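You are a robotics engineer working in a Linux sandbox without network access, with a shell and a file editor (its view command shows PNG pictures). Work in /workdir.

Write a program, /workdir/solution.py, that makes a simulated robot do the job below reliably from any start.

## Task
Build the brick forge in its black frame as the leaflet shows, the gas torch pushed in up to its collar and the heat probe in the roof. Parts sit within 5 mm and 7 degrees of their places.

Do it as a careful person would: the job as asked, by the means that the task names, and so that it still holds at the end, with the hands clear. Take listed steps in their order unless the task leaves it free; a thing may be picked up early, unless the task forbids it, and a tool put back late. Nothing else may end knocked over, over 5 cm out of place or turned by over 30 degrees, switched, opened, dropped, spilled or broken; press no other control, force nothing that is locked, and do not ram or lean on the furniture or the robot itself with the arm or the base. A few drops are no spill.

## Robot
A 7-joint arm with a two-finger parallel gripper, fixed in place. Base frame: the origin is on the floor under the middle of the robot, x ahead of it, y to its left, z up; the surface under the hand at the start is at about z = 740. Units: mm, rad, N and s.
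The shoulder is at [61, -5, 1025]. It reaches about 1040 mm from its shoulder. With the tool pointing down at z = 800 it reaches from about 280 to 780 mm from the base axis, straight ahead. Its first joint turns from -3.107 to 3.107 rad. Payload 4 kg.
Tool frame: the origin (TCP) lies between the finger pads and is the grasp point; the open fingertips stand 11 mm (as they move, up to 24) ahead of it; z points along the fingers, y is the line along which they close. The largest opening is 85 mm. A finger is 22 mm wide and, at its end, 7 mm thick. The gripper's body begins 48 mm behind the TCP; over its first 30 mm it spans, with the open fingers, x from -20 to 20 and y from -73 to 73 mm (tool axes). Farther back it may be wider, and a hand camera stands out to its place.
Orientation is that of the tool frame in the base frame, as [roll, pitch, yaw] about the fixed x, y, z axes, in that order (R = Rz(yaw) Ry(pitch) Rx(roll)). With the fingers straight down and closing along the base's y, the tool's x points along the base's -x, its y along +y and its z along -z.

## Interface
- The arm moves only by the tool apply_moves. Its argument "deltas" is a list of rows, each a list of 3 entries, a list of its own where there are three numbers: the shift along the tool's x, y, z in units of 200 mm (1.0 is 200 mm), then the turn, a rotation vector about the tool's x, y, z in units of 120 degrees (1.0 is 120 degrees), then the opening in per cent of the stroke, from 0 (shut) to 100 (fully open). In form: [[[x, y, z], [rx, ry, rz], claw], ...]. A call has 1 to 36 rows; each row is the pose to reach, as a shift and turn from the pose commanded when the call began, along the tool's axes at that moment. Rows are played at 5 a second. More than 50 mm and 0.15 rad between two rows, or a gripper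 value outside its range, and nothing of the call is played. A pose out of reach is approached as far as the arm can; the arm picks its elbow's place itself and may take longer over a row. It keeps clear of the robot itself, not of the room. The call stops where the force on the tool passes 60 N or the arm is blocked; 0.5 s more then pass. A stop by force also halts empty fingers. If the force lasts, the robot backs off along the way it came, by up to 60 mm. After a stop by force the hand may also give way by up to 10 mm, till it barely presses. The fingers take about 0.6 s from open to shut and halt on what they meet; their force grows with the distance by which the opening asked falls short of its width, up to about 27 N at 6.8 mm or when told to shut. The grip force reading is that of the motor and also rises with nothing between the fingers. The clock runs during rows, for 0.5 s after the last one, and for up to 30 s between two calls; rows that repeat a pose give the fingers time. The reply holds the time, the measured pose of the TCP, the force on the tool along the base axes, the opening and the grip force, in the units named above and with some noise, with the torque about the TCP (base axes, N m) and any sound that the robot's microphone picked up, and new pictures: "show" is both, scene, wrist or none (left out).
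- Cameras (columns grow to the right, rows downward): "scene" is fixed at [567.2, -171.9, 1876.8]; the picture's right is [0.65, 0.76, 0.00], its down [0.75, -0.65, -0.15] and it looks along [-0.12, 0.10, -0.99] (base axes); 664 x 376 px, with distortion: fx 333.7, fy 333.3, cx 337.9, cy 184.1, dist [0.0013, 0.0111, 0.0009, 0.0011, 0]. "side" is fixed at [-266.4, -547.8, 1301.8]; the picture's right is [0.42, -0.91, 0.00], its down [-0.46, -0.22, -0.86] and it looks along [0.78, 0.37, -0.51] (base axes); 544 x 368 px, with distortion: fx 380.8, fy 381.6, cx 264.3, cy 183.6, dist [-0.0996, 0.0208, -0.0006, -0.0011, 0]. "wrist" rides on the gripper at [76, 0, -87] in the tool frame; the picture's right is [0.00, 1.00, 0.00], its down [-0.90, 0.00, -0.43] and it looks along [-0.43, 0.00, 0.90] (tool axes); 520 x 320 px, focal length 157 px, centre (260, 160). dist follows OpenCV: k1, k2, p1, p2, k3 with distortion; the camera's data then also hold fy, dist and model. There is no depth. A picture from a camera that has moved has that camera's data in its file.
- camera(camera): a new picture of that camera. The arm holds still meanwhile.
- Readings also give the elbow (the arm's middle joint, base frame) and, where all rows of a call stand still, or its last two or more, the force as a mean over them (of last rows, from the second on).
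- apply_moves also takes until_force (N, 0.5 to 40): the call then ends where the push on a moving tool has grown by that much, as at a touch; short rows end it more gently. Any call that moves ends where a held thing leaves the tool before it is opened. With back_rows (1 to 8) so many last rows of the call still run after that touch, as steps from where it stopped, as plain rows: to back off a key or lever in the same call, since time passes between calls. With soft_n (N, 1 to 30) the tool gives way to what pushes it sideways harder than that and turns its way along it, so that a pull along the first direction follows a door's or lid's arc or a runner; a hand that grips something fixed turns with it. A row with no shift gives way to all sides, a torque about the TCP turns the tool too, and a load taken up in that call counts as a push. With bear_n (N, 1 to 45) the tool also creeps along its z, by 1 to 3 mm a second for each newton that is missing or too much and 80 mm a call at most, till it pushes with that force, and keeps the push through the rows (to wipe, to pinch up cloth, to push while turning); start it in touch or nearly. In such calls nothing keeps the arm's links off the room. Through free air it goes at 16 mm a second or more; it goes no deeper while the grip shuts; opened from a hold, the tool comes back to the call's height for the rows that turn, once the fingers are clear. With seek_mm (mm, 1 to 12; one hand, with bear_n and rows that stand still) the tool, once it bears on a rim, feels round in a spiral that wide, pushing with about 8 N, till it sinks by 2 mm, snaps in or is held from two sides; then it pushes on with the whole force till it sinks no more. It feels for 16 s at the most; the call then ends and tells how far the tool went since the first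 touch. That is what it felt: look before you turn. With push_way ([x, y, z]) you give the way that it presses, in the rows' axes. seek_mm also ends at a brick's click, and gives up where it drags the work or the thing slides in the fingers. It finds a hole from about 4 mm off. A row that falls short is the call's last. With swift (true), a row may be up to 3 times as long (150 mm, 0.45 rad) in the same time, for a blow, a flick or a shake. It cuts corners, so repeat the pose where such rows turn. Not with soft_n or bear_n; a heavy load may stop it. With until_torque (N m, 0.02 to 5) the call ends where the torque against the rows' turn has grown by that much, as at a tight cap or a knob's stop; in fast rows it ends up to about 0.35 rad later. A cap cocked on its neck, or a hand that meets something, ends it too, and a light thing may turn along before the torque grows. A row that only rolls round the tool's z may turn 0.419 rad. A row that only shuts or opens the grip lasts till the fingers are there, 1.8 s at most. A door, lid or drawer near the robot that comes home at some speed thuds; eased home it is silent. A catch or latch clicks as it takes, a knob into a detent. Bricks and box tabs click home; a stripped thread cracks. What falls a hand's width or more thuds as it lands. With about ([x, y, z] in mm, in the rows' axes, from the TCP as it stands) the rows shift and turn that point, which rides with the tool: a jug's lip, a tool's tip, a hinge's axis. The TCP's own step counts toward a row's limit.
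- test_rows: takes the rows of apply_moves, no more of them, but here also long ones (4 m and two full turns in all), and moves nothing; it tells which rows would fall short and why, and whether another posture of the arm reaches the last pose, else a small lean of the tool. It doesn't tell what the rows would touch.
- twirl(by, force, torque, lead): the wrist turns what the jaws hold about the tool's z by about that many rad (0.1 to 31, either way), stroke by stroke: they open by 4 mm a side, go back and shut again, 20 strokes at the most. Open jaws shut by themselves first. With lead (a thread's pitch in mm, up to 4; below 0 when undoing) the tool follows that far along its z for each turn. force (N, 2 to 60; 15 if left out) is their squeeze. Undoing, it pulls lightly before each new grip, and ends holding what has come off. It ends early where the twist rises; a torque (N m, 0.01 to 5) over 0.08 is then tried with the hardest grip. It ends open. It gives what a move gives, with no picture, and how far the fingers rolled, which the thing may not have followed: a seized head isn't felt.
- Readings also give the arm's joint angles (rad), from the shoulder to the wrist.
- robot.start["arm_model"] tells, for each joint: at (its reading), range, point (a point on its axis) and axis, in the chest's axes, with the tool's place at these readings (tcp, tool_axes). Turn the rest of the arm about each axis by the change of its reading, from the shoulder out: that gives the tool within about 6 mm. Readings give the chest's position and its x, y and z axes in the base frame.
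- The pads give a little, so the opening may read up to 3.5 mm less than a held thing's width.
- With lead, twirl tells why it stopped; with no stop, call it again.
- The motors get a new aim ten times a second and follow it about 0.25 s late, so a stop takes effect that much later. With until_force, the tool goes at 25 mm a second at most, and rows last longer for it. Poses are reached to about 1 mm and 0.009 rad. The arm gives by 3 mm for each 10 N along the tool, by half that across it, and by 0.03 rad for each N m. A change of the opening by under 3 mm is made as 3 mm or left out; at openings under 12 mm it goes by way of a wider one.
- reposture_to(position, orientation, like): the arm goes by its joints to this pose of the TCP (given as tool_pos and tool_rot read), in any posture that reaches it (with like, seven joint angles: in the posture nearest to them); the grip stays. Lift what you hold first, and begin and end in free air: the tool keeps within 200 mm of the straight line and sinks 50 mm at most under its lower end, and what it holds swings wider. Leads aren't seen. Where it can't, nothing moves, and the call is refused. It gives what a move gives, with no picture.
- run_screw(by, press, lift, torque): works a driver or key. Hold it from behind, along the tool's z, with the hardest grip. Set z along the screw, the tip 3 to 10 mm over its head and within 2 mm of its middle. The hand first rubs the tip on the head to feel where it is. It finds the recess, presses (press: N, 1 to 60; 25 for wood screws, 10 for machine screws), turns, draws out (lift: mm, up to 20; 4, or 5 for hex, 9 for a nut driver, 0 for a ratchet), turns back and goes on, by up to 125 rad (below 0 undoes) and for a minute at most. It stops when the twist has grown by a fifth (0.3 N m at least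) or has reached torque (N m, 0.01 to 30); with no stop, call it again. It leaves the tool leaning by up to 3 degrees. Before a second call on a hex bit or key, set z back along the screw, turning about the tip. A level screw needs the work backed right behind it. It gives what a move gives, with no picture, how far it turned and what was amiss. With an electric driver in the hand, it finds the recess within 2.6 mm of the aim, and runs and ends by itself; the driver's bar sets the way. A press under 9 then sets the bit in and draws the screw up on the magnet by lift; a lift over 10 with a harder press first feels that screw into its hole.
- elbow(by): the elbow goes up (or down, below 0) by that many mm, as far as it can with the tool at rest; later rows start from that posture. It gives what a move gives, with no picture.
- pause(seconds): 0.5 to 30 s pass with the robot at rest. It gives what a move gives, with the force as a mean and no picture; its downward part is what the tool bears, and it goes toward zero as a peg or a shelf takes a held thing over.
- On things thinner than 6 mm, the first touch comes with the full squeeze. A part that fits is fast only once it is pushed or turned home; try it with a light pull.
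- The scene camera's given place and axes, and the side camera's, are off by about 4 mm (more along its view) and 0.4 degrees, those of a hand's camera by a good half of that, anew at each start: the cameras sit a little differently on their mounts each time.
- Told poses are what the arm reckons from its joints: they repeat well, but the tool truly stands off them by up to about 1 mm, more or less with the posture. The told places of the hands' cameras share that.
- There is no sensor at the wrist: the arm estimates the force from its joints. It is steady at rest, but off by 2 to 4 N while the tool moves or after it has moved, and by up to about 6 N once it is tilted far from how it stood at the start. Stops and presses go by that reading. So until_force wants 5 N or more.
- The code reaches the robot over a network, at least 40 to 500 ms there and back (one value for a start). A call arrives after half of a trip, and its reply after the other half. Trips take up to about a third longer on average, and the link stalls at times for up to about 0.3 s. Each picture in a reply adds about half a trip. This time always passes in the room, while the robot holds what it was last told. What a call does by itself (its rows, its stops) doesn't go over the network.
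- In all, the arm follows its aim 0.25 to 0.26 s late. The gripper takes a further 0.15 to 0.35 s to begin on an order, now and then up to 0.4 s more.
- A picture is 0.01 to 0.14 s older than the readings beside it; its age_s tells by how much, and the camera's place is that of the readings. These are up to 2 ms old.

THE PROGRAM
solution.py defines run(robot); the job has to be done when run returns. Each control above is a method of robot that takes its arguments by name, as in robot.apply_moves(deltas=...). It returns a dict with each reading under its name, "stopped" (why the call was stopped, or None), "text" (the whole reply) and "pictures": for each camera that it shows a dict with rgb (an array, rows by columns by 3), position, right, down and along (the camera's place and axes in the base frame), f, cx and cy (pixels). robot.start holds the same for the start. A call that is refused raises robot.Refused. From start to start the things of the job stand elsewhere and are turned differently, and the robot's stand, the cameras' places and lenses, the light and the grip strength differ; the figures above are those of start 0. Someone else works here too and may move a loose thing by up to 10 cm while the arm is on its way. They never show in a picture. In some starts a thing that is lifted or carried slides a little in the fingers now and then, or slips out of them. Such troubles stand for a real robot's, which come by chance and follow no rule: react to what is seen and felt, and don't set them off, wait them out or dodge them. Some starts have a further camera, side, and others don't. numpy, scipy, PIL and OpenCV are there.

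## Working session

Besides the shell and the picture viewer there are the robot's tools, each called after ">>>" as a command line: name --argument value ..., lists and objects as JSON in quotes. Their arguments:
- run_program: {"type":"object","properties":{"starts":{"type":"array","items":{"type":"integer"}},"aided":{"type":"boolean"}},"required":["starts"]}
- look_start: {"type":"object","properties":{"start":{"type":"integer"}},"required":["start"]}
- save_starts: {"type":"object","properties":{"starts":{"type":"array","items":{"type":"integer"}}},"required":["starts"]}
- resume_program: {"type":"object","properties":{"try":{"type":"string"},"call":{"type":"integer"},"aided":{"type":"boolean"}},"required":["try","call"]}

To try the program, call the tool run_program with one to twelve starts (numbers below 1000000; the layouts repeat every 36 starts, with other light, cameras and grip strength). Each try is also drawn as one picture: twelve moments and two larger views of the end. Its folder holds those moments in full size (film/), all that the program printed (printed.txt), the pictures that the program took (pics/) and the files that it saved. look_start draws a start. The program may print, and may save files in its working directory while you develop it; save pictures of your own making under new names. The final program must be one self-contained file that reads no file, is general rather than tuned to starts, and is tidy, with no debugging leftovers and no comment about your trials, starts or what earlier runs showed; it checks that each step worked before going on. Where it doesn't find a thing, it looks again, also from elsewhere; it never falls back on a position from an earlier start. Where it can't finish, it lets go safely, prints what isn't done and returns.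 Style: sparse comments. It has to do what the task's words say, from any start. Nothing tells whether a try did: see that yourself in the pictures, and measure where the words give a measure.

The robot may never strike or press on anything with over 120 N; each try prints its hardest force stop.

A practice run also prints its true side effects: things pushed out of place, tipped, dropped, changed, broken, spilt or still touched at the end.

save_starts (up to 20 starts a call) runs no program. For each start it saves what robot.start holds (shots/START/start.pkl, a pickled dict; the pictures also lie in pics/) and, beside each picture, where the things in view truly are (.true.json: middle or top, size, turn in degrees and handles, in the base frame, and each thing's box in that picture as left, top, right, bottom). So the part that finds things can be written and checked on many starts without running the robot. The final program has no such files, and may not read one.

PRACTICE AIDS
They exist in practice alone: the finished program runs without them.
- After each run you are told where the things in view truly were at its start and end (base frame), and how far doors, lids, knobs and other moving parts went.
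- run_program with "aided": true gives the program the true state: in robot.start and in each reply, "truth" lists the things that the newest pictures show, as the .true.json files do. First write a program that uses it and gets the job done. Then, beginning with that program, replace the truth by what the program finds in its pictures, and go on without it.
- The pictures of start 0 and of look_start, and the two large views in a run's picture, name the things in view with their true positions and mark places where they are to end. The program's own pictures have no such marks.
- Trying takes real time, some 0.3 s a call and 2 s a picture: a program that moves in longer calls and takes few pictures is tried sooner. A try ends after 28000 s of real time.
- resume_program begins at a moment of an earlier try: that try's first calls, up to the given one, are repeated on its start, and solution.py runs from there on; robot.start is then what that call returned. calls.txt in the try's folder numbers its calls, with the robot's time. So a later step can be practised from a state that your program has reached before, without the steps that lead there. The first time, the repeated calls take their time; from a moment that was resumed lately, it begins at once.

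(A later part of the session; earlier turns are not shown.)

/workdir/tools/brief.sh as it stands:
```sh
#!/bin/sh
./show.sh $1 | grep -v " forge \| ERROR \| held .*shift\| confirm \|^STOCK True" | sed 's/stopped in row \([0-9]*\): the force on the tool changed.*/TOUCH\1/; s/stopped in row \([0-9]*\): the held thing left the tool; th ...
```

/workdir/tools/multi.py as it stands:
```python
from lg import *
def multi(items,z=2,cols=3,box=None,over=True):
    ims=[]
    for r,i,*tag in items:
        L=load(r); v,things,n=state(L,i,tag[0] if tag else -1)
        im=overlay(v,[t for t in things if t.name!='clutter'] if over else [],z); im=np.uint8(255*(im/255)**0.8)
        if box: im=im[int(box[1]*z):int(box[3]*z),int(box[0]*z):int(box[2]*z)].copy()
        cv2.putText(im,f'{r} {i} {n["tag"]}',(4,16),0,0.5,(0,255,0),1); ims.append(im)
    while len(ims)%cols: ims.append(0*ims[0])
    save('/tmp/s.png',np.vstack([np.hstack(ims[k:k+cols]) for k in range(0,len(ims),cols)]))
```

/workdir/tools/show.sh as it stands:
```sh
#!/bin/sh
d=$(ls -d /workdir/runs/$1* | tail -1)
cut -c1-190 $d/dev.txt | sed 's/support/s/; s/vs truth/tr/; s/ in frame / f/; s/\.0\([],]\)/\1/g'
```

```bash
cd /workdir/tools && ./show.sh 016_start6 | grep -B3 -A3 "ERROR front roof" | head -14; ./show.sh 016_start6 | sed -n '/MOVE door/,$p' | head -18;  ./show.sh 016_start6 | grep -A8 "MOVE door brick -> right"
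```

```text
  #35 held roof brick shift [0.3,0,0.1] turn [0,-2,0] s 0.86 tr [-0.2,0.5,0.5] tilt 0 f[-47.1,-0.4,138.5]
  #35 forge [0.39,0.01,0.13] -1.0
  #36 held roof brick shift [-0.2,-0,0.1] turn [0,1,0] s 0.80 tr [0,0.1,0] tilt 0 f[-52.6,-0.2,111.9]
  #36 ERROR front roof brick mean [-0.6,-0.2,0.4] max [0.9,0.3,0.4] tr [0,0.1,0] tilt 0
  #37 ERROR front roof brick mean [-0.8,0.1,0] max [1,0.2,0.1] tr [-0.3,0.2,-0.3] tilt 0
MOVE drilled roof brick -> drilled roof brick cost 0.9 width 52.0 open 64 G [0,-2,33] z [0.06,-0.11,-0.99] real 240
  #38 confirm drilled roof brick [604.6,419.5,766] moved [-0.7,-0.5,-0] s 0.95 colour 0.93 tr [-0.4,0.5,-0] tilt 0
  #39 held drilled roof brick shift [-0.1,0.1,-0.3] turn [0,-3,-1] s 0.94 tr [-0,0.4,0.4] tilt 0 f[149.3,-41.2,126.2]
--
   t1474 play 7 jaws 0/19.2  off [63.4,-52.1,10.6] [-13,-53,-90] F [0,2,0] stopped in row 6: the held thing left the tool; the commande 
TROUBLE the door brick has slipped out of the fingers
  NOT STAYING roof brick [433,306,852] 0.57 0.92
  #231 ERROR front roof brick mean [3.9,0.8,-0] max [4.8,0.9,1] tr [-0.5,-0.1,0.1] tilt 0
PLACED 0.75 0.76 0.83 0.00 0.89 0.45 0.82 0.43 0.87
MOVE door brick -> left door cost 1.0 width 40.0 open 66 G [-7,0,43] z [-0.12,-0,-0.99] real 461
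  #69 confirm door brick [267.4,356.8,781] moved [0,-0.2,-0] s 0.92 colour 0.97 tr [-0.6,-0.2,0] tilt 0
  #70 held door brick shift [0.1,-0.1,0.2] turn [-0,-2,-0] s 0.91 tr [-0.4,0,0.5] tilt 0 f[-133.6,152.3,141.2]
  #71 held door brick shift [-0.1,0.5,-0] turn [0,2,1] s 0.83 tr [0.4,0.7,0.1] tilt 0 f[-103.6,41.2,85.8]
  #71 forge [0.05,-0.35,0.03] -0.0
  #72 held door brick shift [23.8,-0.1,11.9] turn [0,-121,-1] s 0.68 tr [-14.9,-14.6,7.1] tilt 0 f[-116.7,40.1,61.8]
  #72 ERROR left door mean [-19.7,-0.4,6.8] max [24.8,0.5,9.1] tr [-14.9,-14.6,7.1] tilt 0
  #73 held door brick shift [-18.9,0.4,0.4] turn [-2,-23,-1] s 0.74 tr [-1.4,-0.1,9.6] tilt 0 f[-105.5,40.8,95.4]
  #73 forge [-0.13,-0.14,0.1] -0.3
  #74 held door brick shift [-3,-0.6,-12.5] turn [10,110,-3] s 0.82 tr [1.6,1,-2.7] tilt 8 f[-96.9,251.8,128.9]
MOVE door brick -> left door cost 1.0 width 40.0 open 66 G [-7,0,43] z [-0.11,-0.05,-0.99] real 529
  #75 confirm door brick [220.8,450.6,781] moved [-0.6,-0.8,-0] s 0.95 colour 0.98 tr [-0.2,-0.4,-0] tilt 0
  #76 held door brick shift [-0,-0.4,0.1] turn [1,2,-1] s 0.92 tr [-0.2,-0.2,0.5] tilt 0 f[-99.8,251.5,141.1]
  #77 held door brick shift [-0.2,0.8,-0.1] turn [-1,3,2] s 0.80 tr [0.6,-0.1,0.4] tilt 0 f[-104,41,86]
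  #77 forge [0.16,0.1,0.04] 0.3
  #78 held door brick shift [26,-0,10] turn [-2,-99,1] s 0.68 tr [-16.3,-16.1,5.1] tilt 0 f[-119.6,40.8,59.7]
  #78 ERROR left door mean [-22.6,0.3,4.7] max [26.6,0.5,6.4] tr [-16.3,-16.1,5.1] tilt 0
  #79 held door brick shift [-20.6,0.4,-8.8] turn [0,-148,-3] s 0.73 tr [3.1,4.7,-0.3] tilt 0 f[-98.9,41.1,85.3]
MOVE door brick -> right door cost 1.0 width 40.0 open 66 G [7,0,43] z [-0,-0.12,-0.99] real 1732
  #219 confirm door brick [480.6,59.6,781] moved [-0.1,0.2,0] s 0.92 colour 0.93 tr [-0.4,0.6,-0] tilt 0
  #220 held door brick shift [-0,-0.2,0] turn [2,5,0] s 0.86 tr [-0.5,0.1,-0.5] tilt 1 f[-191.4,-209.3,140.7]
  #221 held door brick shift [-0.1,0.7,0] turn [0,13,1] s 0.88 tr [-0.5,0.2,-0.5] tilt 0 f[-103.7,-39.8,83.7]
  #221 forge [-0.07,-0.12,-0.12] 0.2
  #222 held door brick shift [23.4,-0.1,11.9] turn [0,-126,-1] s 0.71 tr [-14.7,-15.1,6.5] tilt 0 f[-117.4,-40.5,60.8]
  #222 ERROR right door mean [-20.4,0,5.8] max [25.2,0.2,8] tr [-14.7,-15.1,6.5] tilt 0
  #223 held door brick shift [6.3,-0,10.5] turn [-4,242,1] s 0.74 tr [-25,-23.9,21.3] tilt 0 f[-136.6,-40.9,105.7]
  #223 forge [-0.02,-0.05,-0.07] 0.4
```

```bash
cd /workdir/tools && python3 -c "
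from multi import *
multi([('016_start6',i,t) for i,t in ((71,'held'),(72,'held'),(73,'held'),(223,'held'))],2.6,2,(110,20,410,300))"
```

```text
(no output)
```

View /tmp/s.png

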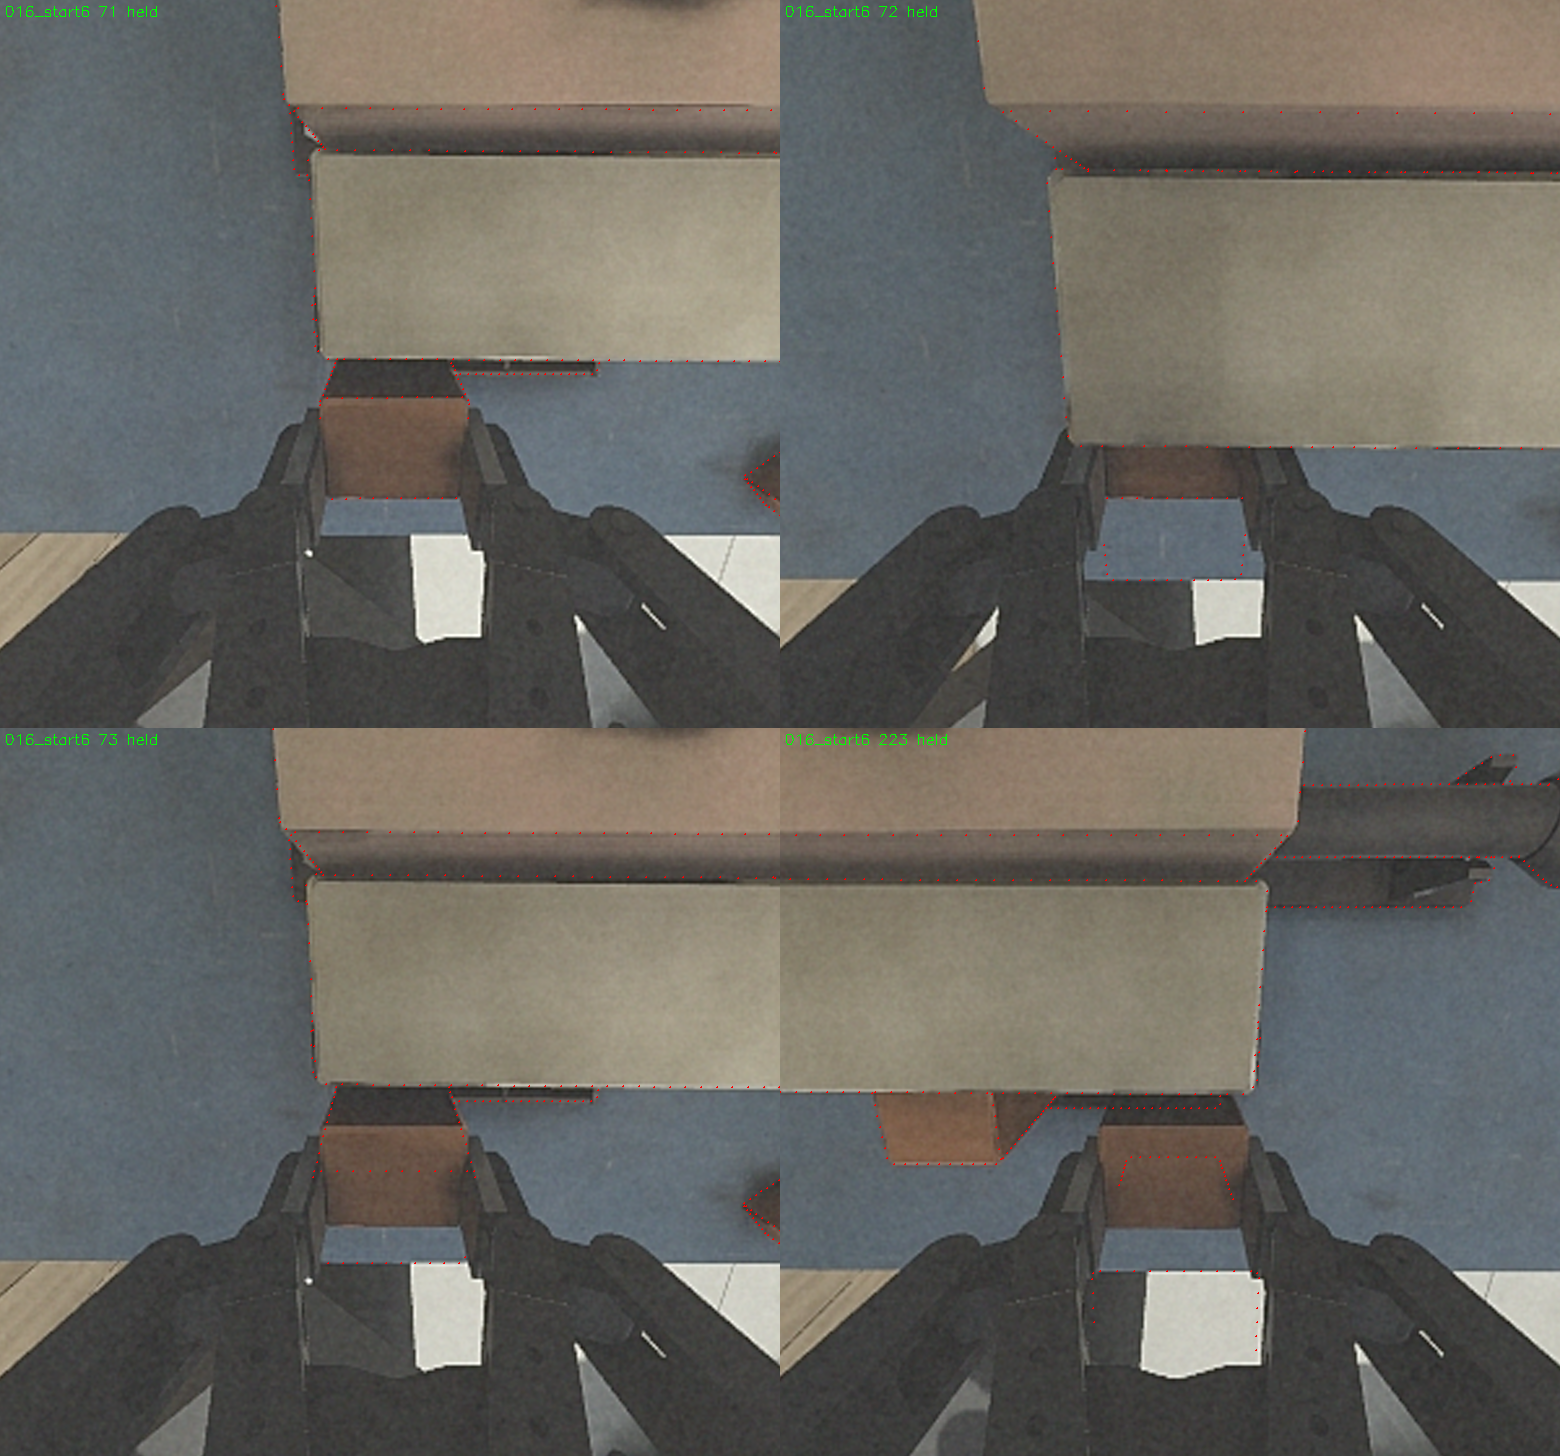

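```bash
cd /workdir/tools && ./brief.sh 016_start5 | sed -n '/MOVE gas/,$p' | head -40; echo; ./brief.sh 016_start12 | head -50; for s in 4 0 1; do ./brief.sh 016_start$s | grep -v "^MOVE\|STOCK\|FRAME"; done
```

```text
MOVE gas torch -> aside c0.4 w21 o47 G [10,0,11] z [-0,0.02,-1] @344
   t359 play 1 jaws 0/20.8 [6] off [-0.6,-0.4,1.5] [2,-1,4] F [-3,-2,-1] TOUCH1
MOVE gas torch -> gas torch c0.2 w21 o47 G [27,0,11] z [-0.14,0.16,-0.98] @376
   t378 play 8 jaws 0/20.8  off [0.3,-0.4,0.1] [-3,-2,-7] F [-3,1,-6]  
MOVE heat probe -> aside c0.0 w28 o54 G [-37,-0,15] z [-0.01,0.01,-1] @416
   t413 play 8 jaws 0/0.0  off [-0,1.3,-0.7] [-1,-1,-7] F [-3,-0,0] LEFT8 
TROUBLE the heat probe has slipped out of the fingers
  ANYWHERE heat probe ('[563,-185,751]', '[-0.12,-0,0.99]', np.float64(0.94), 'tr [0.4,0.3,1.2] tilt 82')
MOVE heat probe -> aside c0.0 w28 o54 G [-37,-0,15] z [0,-0,-1] @466
MOVE heat probe -> heat probe c1.0 w28 o54 G [-47,-0,16] z [0.49,-0.04,-0.87] @504
   t533 play 5 jaws 0/27.3 [9] off [-0.7,-1,5.2] [-0,-2,2] F [-1,2,1] TOUCH5
   t545 play 5 jaws 0/27.3 [9] off [0.3,0.6,3.7] [-0,-3,1] F [0,1,1] TOUCH5
   t554 play 5 jaws 0/27.3 [9] off [0.5,-0.1,63.9] [0,7,-3] F [-1,4,1] TOUCH2
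   t560 play 5 jaws 0/27.3 [9] off [-0.6,0.5,63.9] [-1,1,-2] F [-1,2,0] TOUCH2
   t566 play 5 jaws 0/27.3 [9] off [-0.2,-0.3,63.7] [2,-6,-4] F [0,-0,-0] TOUCH2
   t572 play 5 jaws 0/27.3 [9] off [-0.5,-0.4,64.1] [-4,4,3] F [-1,3,0] TOUCH2
   t578 play 5 jaws 0/27.3 [9] off [0.5,0.6,64] [2,-4,-4] F [1,2,0] TOUCH2
MOVE heat probe -> heat probe c1.0 w28 o54 G [-47,-0,16] z [0.49,0.01,-0.87] @617
MOVE door -> aside c0.4 w32.0 o58 G [0,0,36] z [0,0,-1] @661
MOVE door -> left door c1.0 w40.0 o66 G [-7,0,43] z [-0.01,0.12,-0.99] @696
MOVE door -> right door c1.0 w40.0 o66 G [-7,0,43] z [-0.11,0.05,-0.99] @743
   t739 play 8 jaws 0/27.3  off [-1.2,0.6,-38.8] [4,8,2] F [-2,0,-2] LEFT6 
TROUBLE the door has slipped out of the fingers
MOVE door -> aside c1.3 w32.0 o58 G [0,13,-7] z [0.25,0.67,-0.7] @799
MOVE door -> right door c1.0 w40.0 o66 G [-7,-0,-43] z [0.01,0.12,-0.99] @849
PLACED 0.00 0.57 0.51 0.43 0.81 0.73 0.87 0.73 0.77 0.89 0.86
END @909

  ANYWHERE heat probe ('[384,-490,768]', '[-0.03,0,1]', np.float64(0.94), 'tr [-2.4,-0.8,1] tilt 87')
  ANYWHERE gas torch ('[-32,-681,759]', '[0.09,0,1]', np.float64(0.53), 'tr [-10,-11.1,0.1] tilt 2')
FRAME [341.6,-470.9,740] -45.18 moved [0.6,0.6,-0] mount [0.9,-0.5,-6.5,1.1,-2.5,-2.2]
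  NOT STAYING gas torch [-32,-681,759] 0.55 0.86
  ANYWHERE gas torch ('[-31,-681,759]', '[0.09,0,1]', np.float64(0.53), 'tr [-9.4,-10.9,0.4] tilt 2')
MOVE heat probe -> aside c0.7 w28 o54 G [-36,-0,20] z [-0,-0.2,-0.98] @57
MOVE hearth slab -> hearth slab c0.9 w55.0 o73 G [0,0,17] z [-0,0,-1] @94
MOVE wall -> plain wall c0.4 w32.0 o58 G [0,0,33] z [0,0,-1] @121
MOVE wall -> drilled wall c0.4 w32.0 o58 G [0,0,33] z [0,-0,-1] @149
MOVE back -> back c0.4 w32.0 o58 G [0,0,25] z [-0,0,-1] @182
MOVE roof -> back roof c0.6 w48.0 o74 G [0,0,17] z [0,0,-1] @220
   t212 play 8 jaws 0/32.8  off [0.8,-0.6,-42.6] [4,7,4] F [0,-1,1] LEFT5 
TROUBLE the roof has slipped out of the fingers
PLACED 0.76 0.79 0.90 0.86
  NOT STAYING gas torch [-31,-681,759] 0.51 0.92
  ANYWHERE gas torch ('[-23,-669,762]', '[0.01,-0,1]', np.float64(0.66), 'tr [-1.1,1,3.2] tilt 2')
MOVE roof -> back roof c0.6 w48.0 o74 G [0,0,17] z [-0,0,-1] @258
MOVE roof -> front roof c0.4 w48.0 o74 G [0,0,9] z [-0,0,-1] @293
MOVE drilled roof -> drilled roof c0.9 w52.0 o78 G [0,2,33] z [0.07,-0.1,-0.99] @318
MOVE gas torch -> gas torch c0.1 w21 o47 G [29,0,11] z [0.09,0.09,-0.99] @363
MOVE heat probe -> heat probe c1.1 w28 o54 G [-47,-0,16] z [-0.07,0.51,-0.85] @401
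MOVE door -> left door c1.0 w40.0 o48 G [7,0,43] z [-0.11,-0.03,-0.99] @441
MOVE door -> aside c0.5 w32.0 o58 G [0,-1,36] z [-0.01,0.12,-0.99] @487
TROUBLE no free way for the arm
PLACED 0.64 0.59 0.76 0.63 0.84 0.84 0.84 0.78 0.59 0.81
MOVE door -> right door c1.0 w40.0 o66 G [-7,0,43] z [0.11,-0.05,-0.99] @548
   t544 play 4 jaws 0/40.0 [9] off [-1.1,0.4,8] [0,2,2] F [0,0,-2] TOUCH4
   t550 play 4 jaws 0/40.0 [9] off [-0.3,1,8] [-0,-9,-3] F [-0,-0,-0] TOUCH4
   t556 play 4 jaws 0/40.0 [9] off [-1,0.4,8.5] [-0,2,1] F [-2,-1,0] TOUCH4
   t561 play 4 jaws 0/40.0 [9] off [0.3,0,8.4] [2,-1,3] F [-1,2,-0] TOUCH4
   t568 play 4 jaws 0/40.0 [9] off [-1.2,0.9,0.7] [2,0,-3] F [-1,-0,-1] TOUCH4
  NOT STAYING wall [310,-504,798] 0.49 0.76
  ANYWHERE wall ('[-71,-538,956]', '[0.97,0.19,-0.12]', np.float64(0.75), 'tr [-382.2,-35.4,158.5] tilt 0')
PLACED 0.27 0.86 0.49 0.55 0.79 0.80 0.88 0.77 0.66 0.91 0.85
END @628
  ANYWHERE heat probe ('[487,168,751]', '[-0.13,-0.01,0.99]', np.float64(0.95), 'tr [0,1.3,0.6] tilt 82')
  ANYWHERE gas torch ('[477,-92,760]', '[-0.09,0,1]', np.float64(0.82), 'tr [0,0.5,-0.9] tilt 4')
   t235 play 8 jaws 0/0.0  off [0.3,-0.3,-15.6] [4,0,1] F [0,1,0] LEFT7 
TROUBLE the drilled roof has slipped out of the fingers
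PLACED 0.00 0.81 0.54 0.52 0.84 0.90 0.91 0.88 0.82 0.88 0.85
END @530
  ANYWHERE heat probe ('[663,-235,751]', '[-0.1,-0.01,0.99]', np.float64(0.89), 'tr [1,0.3,0.8] tilt 82')
  ANYWHERE gas torch ('[389,-313,761]', '[-0.06,0,1]', np.float64(0.85), 'tr [0.1,-0.5,1.6] tilt 2')
PLACED 0.07 0.86 0.80 0.20 0.84 0.84 0.86 0.88 0.62 0.91 0.74
END @566
  ANYWHERE heat probe ('[618,-245,751]', '[-0.13,-0,0.99]', np.float64(0.95), 'tr [-0.2,0.3,1.5] tilt 82')
  ANYWHERE gas torch ('[500,-84,759]', '[-0.04,-0,1]', np.float64(0.84), 'tr [1,0.7,-0.3] tilt 23')
   t70 play 10 jaws 0/0.0  off [65.5,54.5,-3.2] [0,2,865] F [0,-1,-1] LEFT4 ['heard: thud']
TROUBLE the hearth slab has slipped out of the fingers
PLACED
   t124 play 10 jaws 0/0.0  off [54.4,41.5,-2.3] [-2,-1,670] F [1,-1,-1] LEFT5 ['heard: thud']
TROUBLE the hearth slab has slipped out of the fingers
PLACED
   t234 play 12 jaws 0/0.0  off [71.8,274.9,-6.1] [4,6,-408] F [2,-3,-0] LEFT6 ['heard: thud']
TROUBLE the wall has slipped out of the fingers
   t306 play 1 jaws 0/76.0 [6] off [-0.5,-0.6,1.4] [2,-5,-2] F [1,-1,-2] TOUCH1
   t340 play 1 jaws 0/76.0 [6] off [0.7,0.3,1.7] [-2,1,7] F [-2,-0,-4] TOUCH1
   t427 play 1 jaws 0/76.0 [6] off [-0.1,-0.3,1.9] [-0,-3,-1] F [-1,1,-4] TOUCH1
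   t463 play 1 jaws 0/76.0 [6] off [-0.2,1.1,9.9] [-1,2,-4] F [-2,0,-2] TOUCH1
   t550 play 1 jaws 0/76.0 [6] off [0.3,-0.7,6.2] [2,4,-3] F [0,-0,-2] TOUCH1
   t603 play 1 jaws 0/76.0 [6] off [-0.5,0.1,2.6] [8,-0,10] F [-3,-0,-4] TOUCH1
   t697 play 1 jaws 0/76.0 [6] off [-0.1,-0.8,2] [-3,5,-3] F [-1,-1,-3] TOUCH1
   t786 play 1 jaws 0/76.0 [6] off [0,0.4,2.3] [1,-4,-3] F [-1,-1,-4] TOUCH1
   t952 play 11 jaws 0/0.0  off [18.2,-4.4,-9.8] [-2,136,-896] F [-1,-0,-1] LEFT4 ['heard: thud']
TROUBLE the wall has slipped out of the fingers
   t1140 play 8 jaws 0/40.4  off [0.8,-0.1,-0] [-2,-2,-4] F [3,-3,-2] LEFT8 
TROUBLE the wall has slipped out of the fingers
TROUBLE the drilled wall could not be placed
END @1496
```

```bash
cd /workdir; ls; wc -l src/*; cat src/a_geom.py src/b_models.py
```

```text
build.sh
pics
runs
shots
solution.py
src
start0
tools
  173 src/a_geom.py
  164 src/b_models.py
  204 src/c_vision.py
   64 src/d_kin.py
  315 src/e_detect.py
   70 src/f_arm.py
  400 src/g_plan.py
  416 src/h_job.py
 1806 total
"""Builds the brick forge: hearth, walls, back, roof, torch, probe, doors. Units: mm, rad, N."""
import collections
import functools
import itertools

import cv2
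import numpy as np
from scipy import ndimage
from scipy.spatial.transform import Rotation

TABLE = 740.0
EX, EY, EZ = np.eye(3)


class Trouble(Exception):
    """A step did not go as planned."""


# ---------------------------------------------------------------- geometry

def unit(v):
    v = np.asarray(v, float)
    return v / np.maximum(np.linalg.norm(v, axis=-1, keepdims=True), 1e-9)


def rot(v):
    return cv2.Rodrigues(np.asarray(v, float))[0]


def rotvec(R):
    return Rotation.from_matrix(R).as_rotvec()


def pose(t=(0, 0, 0), R=None):
    T = np.eye(4)
    T[:3, 3] = t
    if R is not None:
        T[:3, :3] = R
    return T


def flat(x, y, yaw, z=0.0):
    return pose((x, y, TABLE + z), rot(EZ * yaw))


def inv(T):
    return pose(-T[:3, :3].T @ T[:3, 3], T[:3, :3].T)


def apply(T, P):
    return np.asarray(P, float) @ T[:3, :3].T + T[:3, 3]


def shifted(T, d):
    return pose(T[:3, 3] + d, T[:3, :3])


def turned(T, w, about=None):
    about = T[:3, 3] if about is None else about
    R = rot(w)
    return pose(about + R @ (T[:3, 3] - about), R @ T[:3, :3])


def facing(t, z, x):
    """The pose at t whose z axis is z and whose x axis is as near to x as can be."""
    z = unit(z)
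    x = unit(x - z * np.dot(x, z))
    return pose(t, np.column_stack([x, np.cross(z, x), z]))


def heading(angle):
    return np.array([np.cos(angle), np.sin(angle), 0.0])


def azimuth(v):
    return np.arctan2(v[1], v[0])


def apart(A, B):
    return np.linalg.norm(A[:3, 3] - B[:3, 3]), np.linalg.norm(rotvec(A[:3, :3].T @ B[:3, :3]))


def between(A, B, step=35.0, turn=0.12):
    far, angle = apart(A, B)
    n = max(1, int(np.ceil(max(far / step, angle / turn))))
    w = rotvec(B[:3, :3] @ A[:3, :3].T)
    return [shifted(turned(A, w * f), (B[:3, 3] - A[:3, 3]) * f) for f in np.arange(1, n + 1) / n]


def through(A, poses, step=35.0):
    return [T for a, b in zip([A, *poses], poses) for T in between(a, b, step)]


class Boxes:
    """A set of oriented boxes: centres, half sizes and axes."""

    def __init__(self, c, h, R=None):
        self.c = np.asarray(c, float).reshape(-1, 3)
        self.h = np.asarray(h, float).reshape(-1, 3)
        self.R = np.tile(np.eye(3), (len(self.c), 1, 1)) if R is None else np.asarray(R, float).reshape(-1, 3, 3)

    @staticmethod
    def spans(rows):
        s = np.asarray(rows, float).reshape(-1, 3, 2)
        return Boxes(s.mean(2), np.abs(s[..., 1] - s[..., 0]) / 2)

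    @staticmethod
    def join(sets):
        sets = list(sets) + [Boxes([], [])]
        return Boxes(*(np.concatenate([getattr(s, k) for s in sets]) for k in "chR"))

    def at(self, T):
        return Boxes(apply(T, self.c), self.h, T[:3, :3] @ self.R)

    def along(self, poses):
        return Boxes.join(self.at(T) for T in poses)

    def grown(self, d):
        return Boxes(self.c, np.maximum(self.h + d, 0.01), self.R)

    def pick(self, keep):
        return Boxes(self.c[keep], self.h[keep], self.R[keep])

    def corners(self):
        signs = np.array(list(itertools.product((-1, 1), repeat=3)))
        return self.c[:, None] + (signs * self.h[:, None]) @ self.R.transpose(0, 2, 1)

    def distance(self, P):
        local = (np.asarray(P, float).reshape(-1, 3) - self.c[:, None]) @ self.R
        return np.linalg.norm(np.maximum(np.abs(local) - self.h[:, None], 0), axis=2).min(0, initial=1e9)

    def entry(self, eye, P):
        """How far along the way from the eye to each point, as a share of it, the first box begins."""
        o = (eye - self.c[:, None]) @ self.R
        d = (P - eye) @ self.R
        d = np.where(np.abs(d) < 1e-9, 1e-9, d)
        a, b = (-self.h[:, None] - o) / d, (self.h[:, None] - o) / d
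        enter, leave = np.minimum(a, b).max(2), np.maximum(a, b).min(2)
        return np.where((enter < leave) & (leave > 0), enter, np.inf).min(0, initial=np.inf)

    def hide(self, eye, P):
        return self.entry(eye, P) < 1

    def gap(self, other, enough=25.0):
        """A lower bound of the distance to the other set, by separating axes; below 0 they overlap."""
        d = other.c[None] - self.c[:, None]
        reach = np.einsum("nij,nj->ni", np.abs(self.R), self.h)[:, None] \
            + np.einsum("nij,nj->ni", np.abs(other.R), other.h)[None]
        i, j = np.nonzero((np.abs(d) - reach).max(2) < enough)
        if not len(i):
            return enough
        A, B = self.R[i].transpose(0, 2, 1), other.R[j].transpose(0, 2, 1)
        cross = np.cross(A[:, :, None], B[:, None]).reshape(-1, 9, 3)
        size = np.linalg.norm(cross, axis=2, keepdims=True)
        axes = np.concatenate([A, B, np.where(size > 1e-3, cross / np.maximum(size, 1e-3), A[:, :1])], 1)
        span = np.abs(axes @ self.R[i]) @ self.h[i][..., None] + np.abs(axes @ other.R[j]) @ other.h[j][..., None]
        return min(enough, (np.abs(axes @ d[i, j][..., None]) - span).max(1).min())


def box_edges(boxes, step=4.0):
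    """Points along the convex edges of a union of boxes, with their direction and the normals of both faces."""
    rows = []
    for c, h, R in zip(boxes.c, boxes.h, boxes.R):
        for k in range(3):
            i, j = (k + 1) % 3, (k + 2) % 3
            n = int(2 * (h[k] - 1.5) / step)
            for si, sj, s in itertools.product((-1, 1), (-1, 1), (np.arange(n + 1) - n / 2) * step):
                if h[k] >= 3:
                    p = c + R[:, k] * s + si * h[i] * R[:, i] + sj * h[j] * R[:, j]
                    rows.append([p, R[:, k], si * R[:, i], sj * R[:, j]])
    P, D, N1, N2 = np.array(rows).transpose(1, 0, 2)
    convex = (boxes.distance(P + 0.6 * N1 - 0.3 * N2) > 0) & (boxes.distance(P + 0.6 * N2 - 0.3 * N1) > 0)
    return P[convex], D[convex], N1[convex], N2[convex]


# ---------------------------------------------------------------- shapes

class Shape:
    """A rigid shape made of boxes, or one turned about its x axis and given as (x, radius) pairs."""

    def __init__(self, name, boxes=None, profile=None, colour=None, marks=(), rests=(), outline_only=False):
        self.name, self.colour, self.marks, self.rests, self.outline_only = name, colour, marks, rests, outline_only
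        self.profile = None if profile is None else np.array(profile, float)
        self.is_round = profile is not None
        self.chamfer = 1.5 if rests else 0.0
        if profile is None:
            self.boxes = boxes
            self.edges = box_edges(boxes)
            return
        spans = []
        for (a, ra), (b, rb) in zip(profile, profile[1:]):
            cuts = np.linspace(0, 1, 2 + int(abs(rb - ra) // 4))
            for f, g in zip(cuts, cuts[1:]) if b > a else ():
                r = max(ra + f * (rb - ra), ra + g * (rb - ra))
                spans.append((a + f * (b - a), a + g * (b - a), -r, r, -r, r))
        square = Boxes.spans(spans)
        slim = Boxes(square.c, square.h * [1, 0.97, 0.5])
        self.boxes = Boxes.join(slim.at(pose(R=rot(EX * k * np.pi / 4))) for k in range(4))

    def inside(self, P):
        x, r = self.profile.T
        return np.hypot(P[..., 1], P[..., 2]) < np.interp(P[..., 0], x + 1e-6 * np.arange(len(x)), r, 0, 0) - 0.25

    def hides(self, eye, P):
        if not self.is_round:
            return self.boxes.grown(-0.15).hide(eye, P)
        steps = np.r_[0.7:10:0.7, 10:90:2.0]
        return self.inside(P[:, None] + unit(eye - P)[:, None] * steps[:, None]).any(1)

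    def contour(self, eye, up):
        """The edge points that an eye, given in the shape's axes, sees; their directions and outward normals."""
        if not self.is_round:
            P, D, N1, N2 = self.edges
            a, b = ((unit(eye - P) * N).sum(1) for N in (N1, N2))
            keep = (np.maximum(a, b) > 0.05) & ((a * b < 0) | (not self.outline_only))
            # A chamfer shows its outer rim in the outline, and its shaded rim between two faces.
            share = np.where(a * b < 0, np.abs(a) > np.abs(b), 0.5 + (N1 - N2) @ up / 2).clip(0, 1)[:, None]
            cut, N = self.chamfer * (share * N1 + (1 - share) * N2), N1 + N2
        else:
            P, D, N = self.round_contour(eye)
            keep, cut = np.ones(len(P), bool), 0
        keep[keep] = ~self.hides(eye, P[keep])
        P, D, N = (P - cut)[keep], D[keep], N[keep]
        across = unit(np.cross(D, eye - P))
        N = across * np.sign((across * N).sum(1, keepdims=True))
        if self.outline_only:
            keep = ~self.boxes.hide(eye, eye + 3 * (P + 2.0 * N - eye))
            P, D, N = P[keep], D[keep], N[keep]
        return P, D, N

    def round_contour(self, eye):
        rows = []
        off, bearing = max(np.hypot(eye[1], eye[2]), 1e-6), np.arctan2(eye[2], eye[1])
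        for (a, ra), (b, rb) in zip(self.profile, self.profile[1:]):
            if b - a >= 4:
                slope, n = (rb - ra) / (b - a), int((b - a) // 3)
                for x in a + (np.arange(n) + 0.5) * (b - a) / n:
                    r = ra + slope * (x - a)
                    c = (r + slope * (eye[0] - x)) / off
                    for phi in (bearing + np.arccos(c), bearing - np.arccos(c)) if abs(c) < 1 else ():
                        out = np.array([0, np.cos(phi), np.sin(phi)])
                        rows.append([EX * x + r * out, unit(EX + slope * out), out - slope * EX])
        for before, (x, r), after in zip(self.profile, self.profile[1:], self.profile[2:]):
            u, v = unit((x, r) - before), unit(after - (x, r))
            if u[0] * v[1] - u[1] * v[0] < -0.3:
                for phi in np.linspace(0, 2 * np.pi, max(8, int(2 * r)), endpoint=False):
                    out = np.array([0, np.cos(phi), np.sin(phi)])
                    p, n1, n2 = EX * x + r * out, u[0] * out - u[1] * EX, v[0] * out - v[1] * EX
                    if np.dot(eye - p, n1) * np.dot(eye - p, n2) < 0:
                        rows.append([p, np.cross(EX, out), n1 + n2])
        return np.array(rows).reshape(-1, 3, 3).transpose(1, 0, 2)


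def brick(name, size, colour):
    half = np.array(size) / 2
    turns = [rot(w * np.pi / 2) for w in (0 * EX, EX, EY, 2 * EX, -EX, -EY)]
    return Shape(name, Boxes([0, 0, 0], half), colour=colour, rests=[pose(EZ * (np.abs(R[2]) @ half), R) for R in turns])


def mirrored(rows):
    return [r for x0, x1, y0, y1, z0, z1 in rows for r in ((x0, x1, y0, y1, z0, z1), (x0, x1, -y1, -y0, z0, z1))]


EYE = (76, 0, -87)


def fingertip(opening):
    """How far the fingertips stand ahead of the TCP."""
    return np.sqrt(57.3 ** 2 - (opening / 2 - 5.5) ** 2) - 32.9


@functools.lru_cache(maxsize=None)
def hand(opening, camera=True):
    """The gripper, its camera and the wrist in the tool frame."""
    h, tip = opening / 2, fingertip(opening)
    root, joint = np.array([0, 13.2, -77.5]), np.array([0, h + 7.5, tip - 44.5])
    crank = np.array([0, 30.6, -83.5]) + rot(EX * (0.7 - np.arcsin((h - 5.5) / 57.3))) @ [0, 31.5, -3.75]
    heel = joint + [0, 18, -6.5]
    links = [(root, joint, 19.5, 6), (crank, heel, 13.5, 5.5), (heel, joint + [0, 0, 8], 13.5, 5.5),
             (crank, np.array([0, 30.6, -83.5]), 12, 7)]
    side = Boxes.join([Boxes((a + b) / 2, [wide, thick, np.linalg.norm(b - a) / 2 + 0.7 * thick],
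                             facing(a, b - a, EX)[:3, :3]) for a, b, wide, thick in links]
                      + [Boxes.spans([(-11, 11, h, h + 7.5, tip - 20, tip), (-11, 11, h, h + 9, tip - 38, tip - 20)])])
    body = [(-37, 37, -20, 20, -90, -65.5), (-35, 35, -40, 40, -105, -72)]
    if camera:
        body += [(-38, 38, -44, 44, -150, -88), (36, 98, -23, 23, -125, -76), (-47, 47, -47, 47, -330, -145),
                 (30, 85, -48, 48, -205, -145)]
    return Boxes.join([side, side.at(pose(R=rot(EZ * np.pi))), Boxes.spans(body)])


class Thing:
    def __init__(self, shape, T):
        self.shape, self.T, self.name = shape, T, shape.name
        self.hole = np.zeros(2)

    @property
    def boxes(self):
        return self.shape.boxes.at(self.T)

    @property
    def at(self):
        return self.T[:3, 3]


# The frame's axes: x toward its back, y away from the torch rest, origin on the table under the chamber's middle.
FLOOR, LEDGE, RIM, POST = 14.0, 19.5, 27.0, 110.0
CRADLED = 36.0
FRAME = Shape("frame", Boxes.spans(mirrored([
    (-117, 80, 61.5, 64.5, 0, RIM), (-77, 77, 28.3, 62, 0, LEDGE), (-115, -79, 16.5, 19.5, 0, 23.5),
    (63.5, 80, 61.5, 64.5, 0, POST), (77, 80, 49, 64.5, 0, POST),
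    (-80, -63.5, 61.5, 64.5, 0, POST), (-80, -77, 49, 64.5, 0, POST)]) + [
    (-117, 80, -64.5, 64.5, 0, FLOOR), (77, 80, -64.5, 64.5, 0, 50), (-80, -77, -64.5, 64.5, 0, 23.5),
    (-117, -114, -64.5, 64.5, 0, RIM), (-20, 20, -185, 90, 0, 4.5), (-18, 18, -152, -144, 0, 47),
    (-18, -11.3, -152, -144, 0, 63), (11.3, 18, -152, -144, 0, 63)]), colour="iron", outline_only=True)
HOLDER = Shape("probe stand", Boxes.spans([(-18, 18, -18, 18, 0, 70), (-12, 12, -40, 40, 0, 3)]), colour="wood")
CRADLE = Shape("torch stand", Boxes.spans(mirrored([
    (-17, 17, 36, 44, 0, 25), (-17, -12, 36, 44, 0, 44), (12, 17, 36, 44, 0, 44)]) + [(-17, 17, -44, 44, 0, 6)]),
    colour="wood")
LEAFLET = Shape("leaflet", Boxes([0, 0, 151], [1, 210, 151]).at(pose(R=rot(EY * 0.506))), outline_only=True)

HEARTH = brick("hearth slab", (152, 55, 22), "slate")
WALL = brick("wall brick", (152, 32, 76), "sand")
BACK = brick("back brick", (32, 54, 59.5), "sand")
ROOF = brick("roof brick", (48, 121, 32), "sand")
CROWN = brick("drilled roof brick", (52, 121, 52), "pink")
DOOR = brick("door brick", (32, 40, 82), "red")
# Both point along +x. Marks: a colour, where along the axis and how far beside it, and its weight.
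TORCH = Shape("gas torch", profile=[
    (-90, 0), (-90, 5), (-68.5, 5), (-68.5, 20.5), (-63, 20.5), (-45, 10.5), (54, 10.5), (54, 17), (60, 17),
    (60, 12.5), (89, 12.5), (90, 11.5), (90, 0)], marks=[
    ("steel", (66, 75, 84), 0, 0.45), ("iron", range(-64, 50, 8), 0, 0.4), ("brass", (-85, -78), 0, 0.25),
    ("iron", range(-35, 50, 12), 22, -0.2)], rests=[pose(EZ * 18.7, rot(EY * 0.029))])
PROBE = Shape("heat probe", profile=[
    (-44.5, 0), (-44.5, 12), (-42, 14), (-26.5, 14), (-26.5, 9), (-19.5, 9), (-19.5, 5), (38.5, 5), (44.5, 1),
    (44.5, 0)], marks=[("yellow", (-39, -31), 0, 0.5), ("steel", range(-12, 40, 7), 0, 0.5)],
    rests=[pose(EZ * 10.4, rot(EY * 0.135))])
PARTS = {WALL: 2, CROWN: 1, ROOF: 2, HEARTH: 1, DOOR: 2, BACK: 1, PROBE: 1, TORCH: 1}
```

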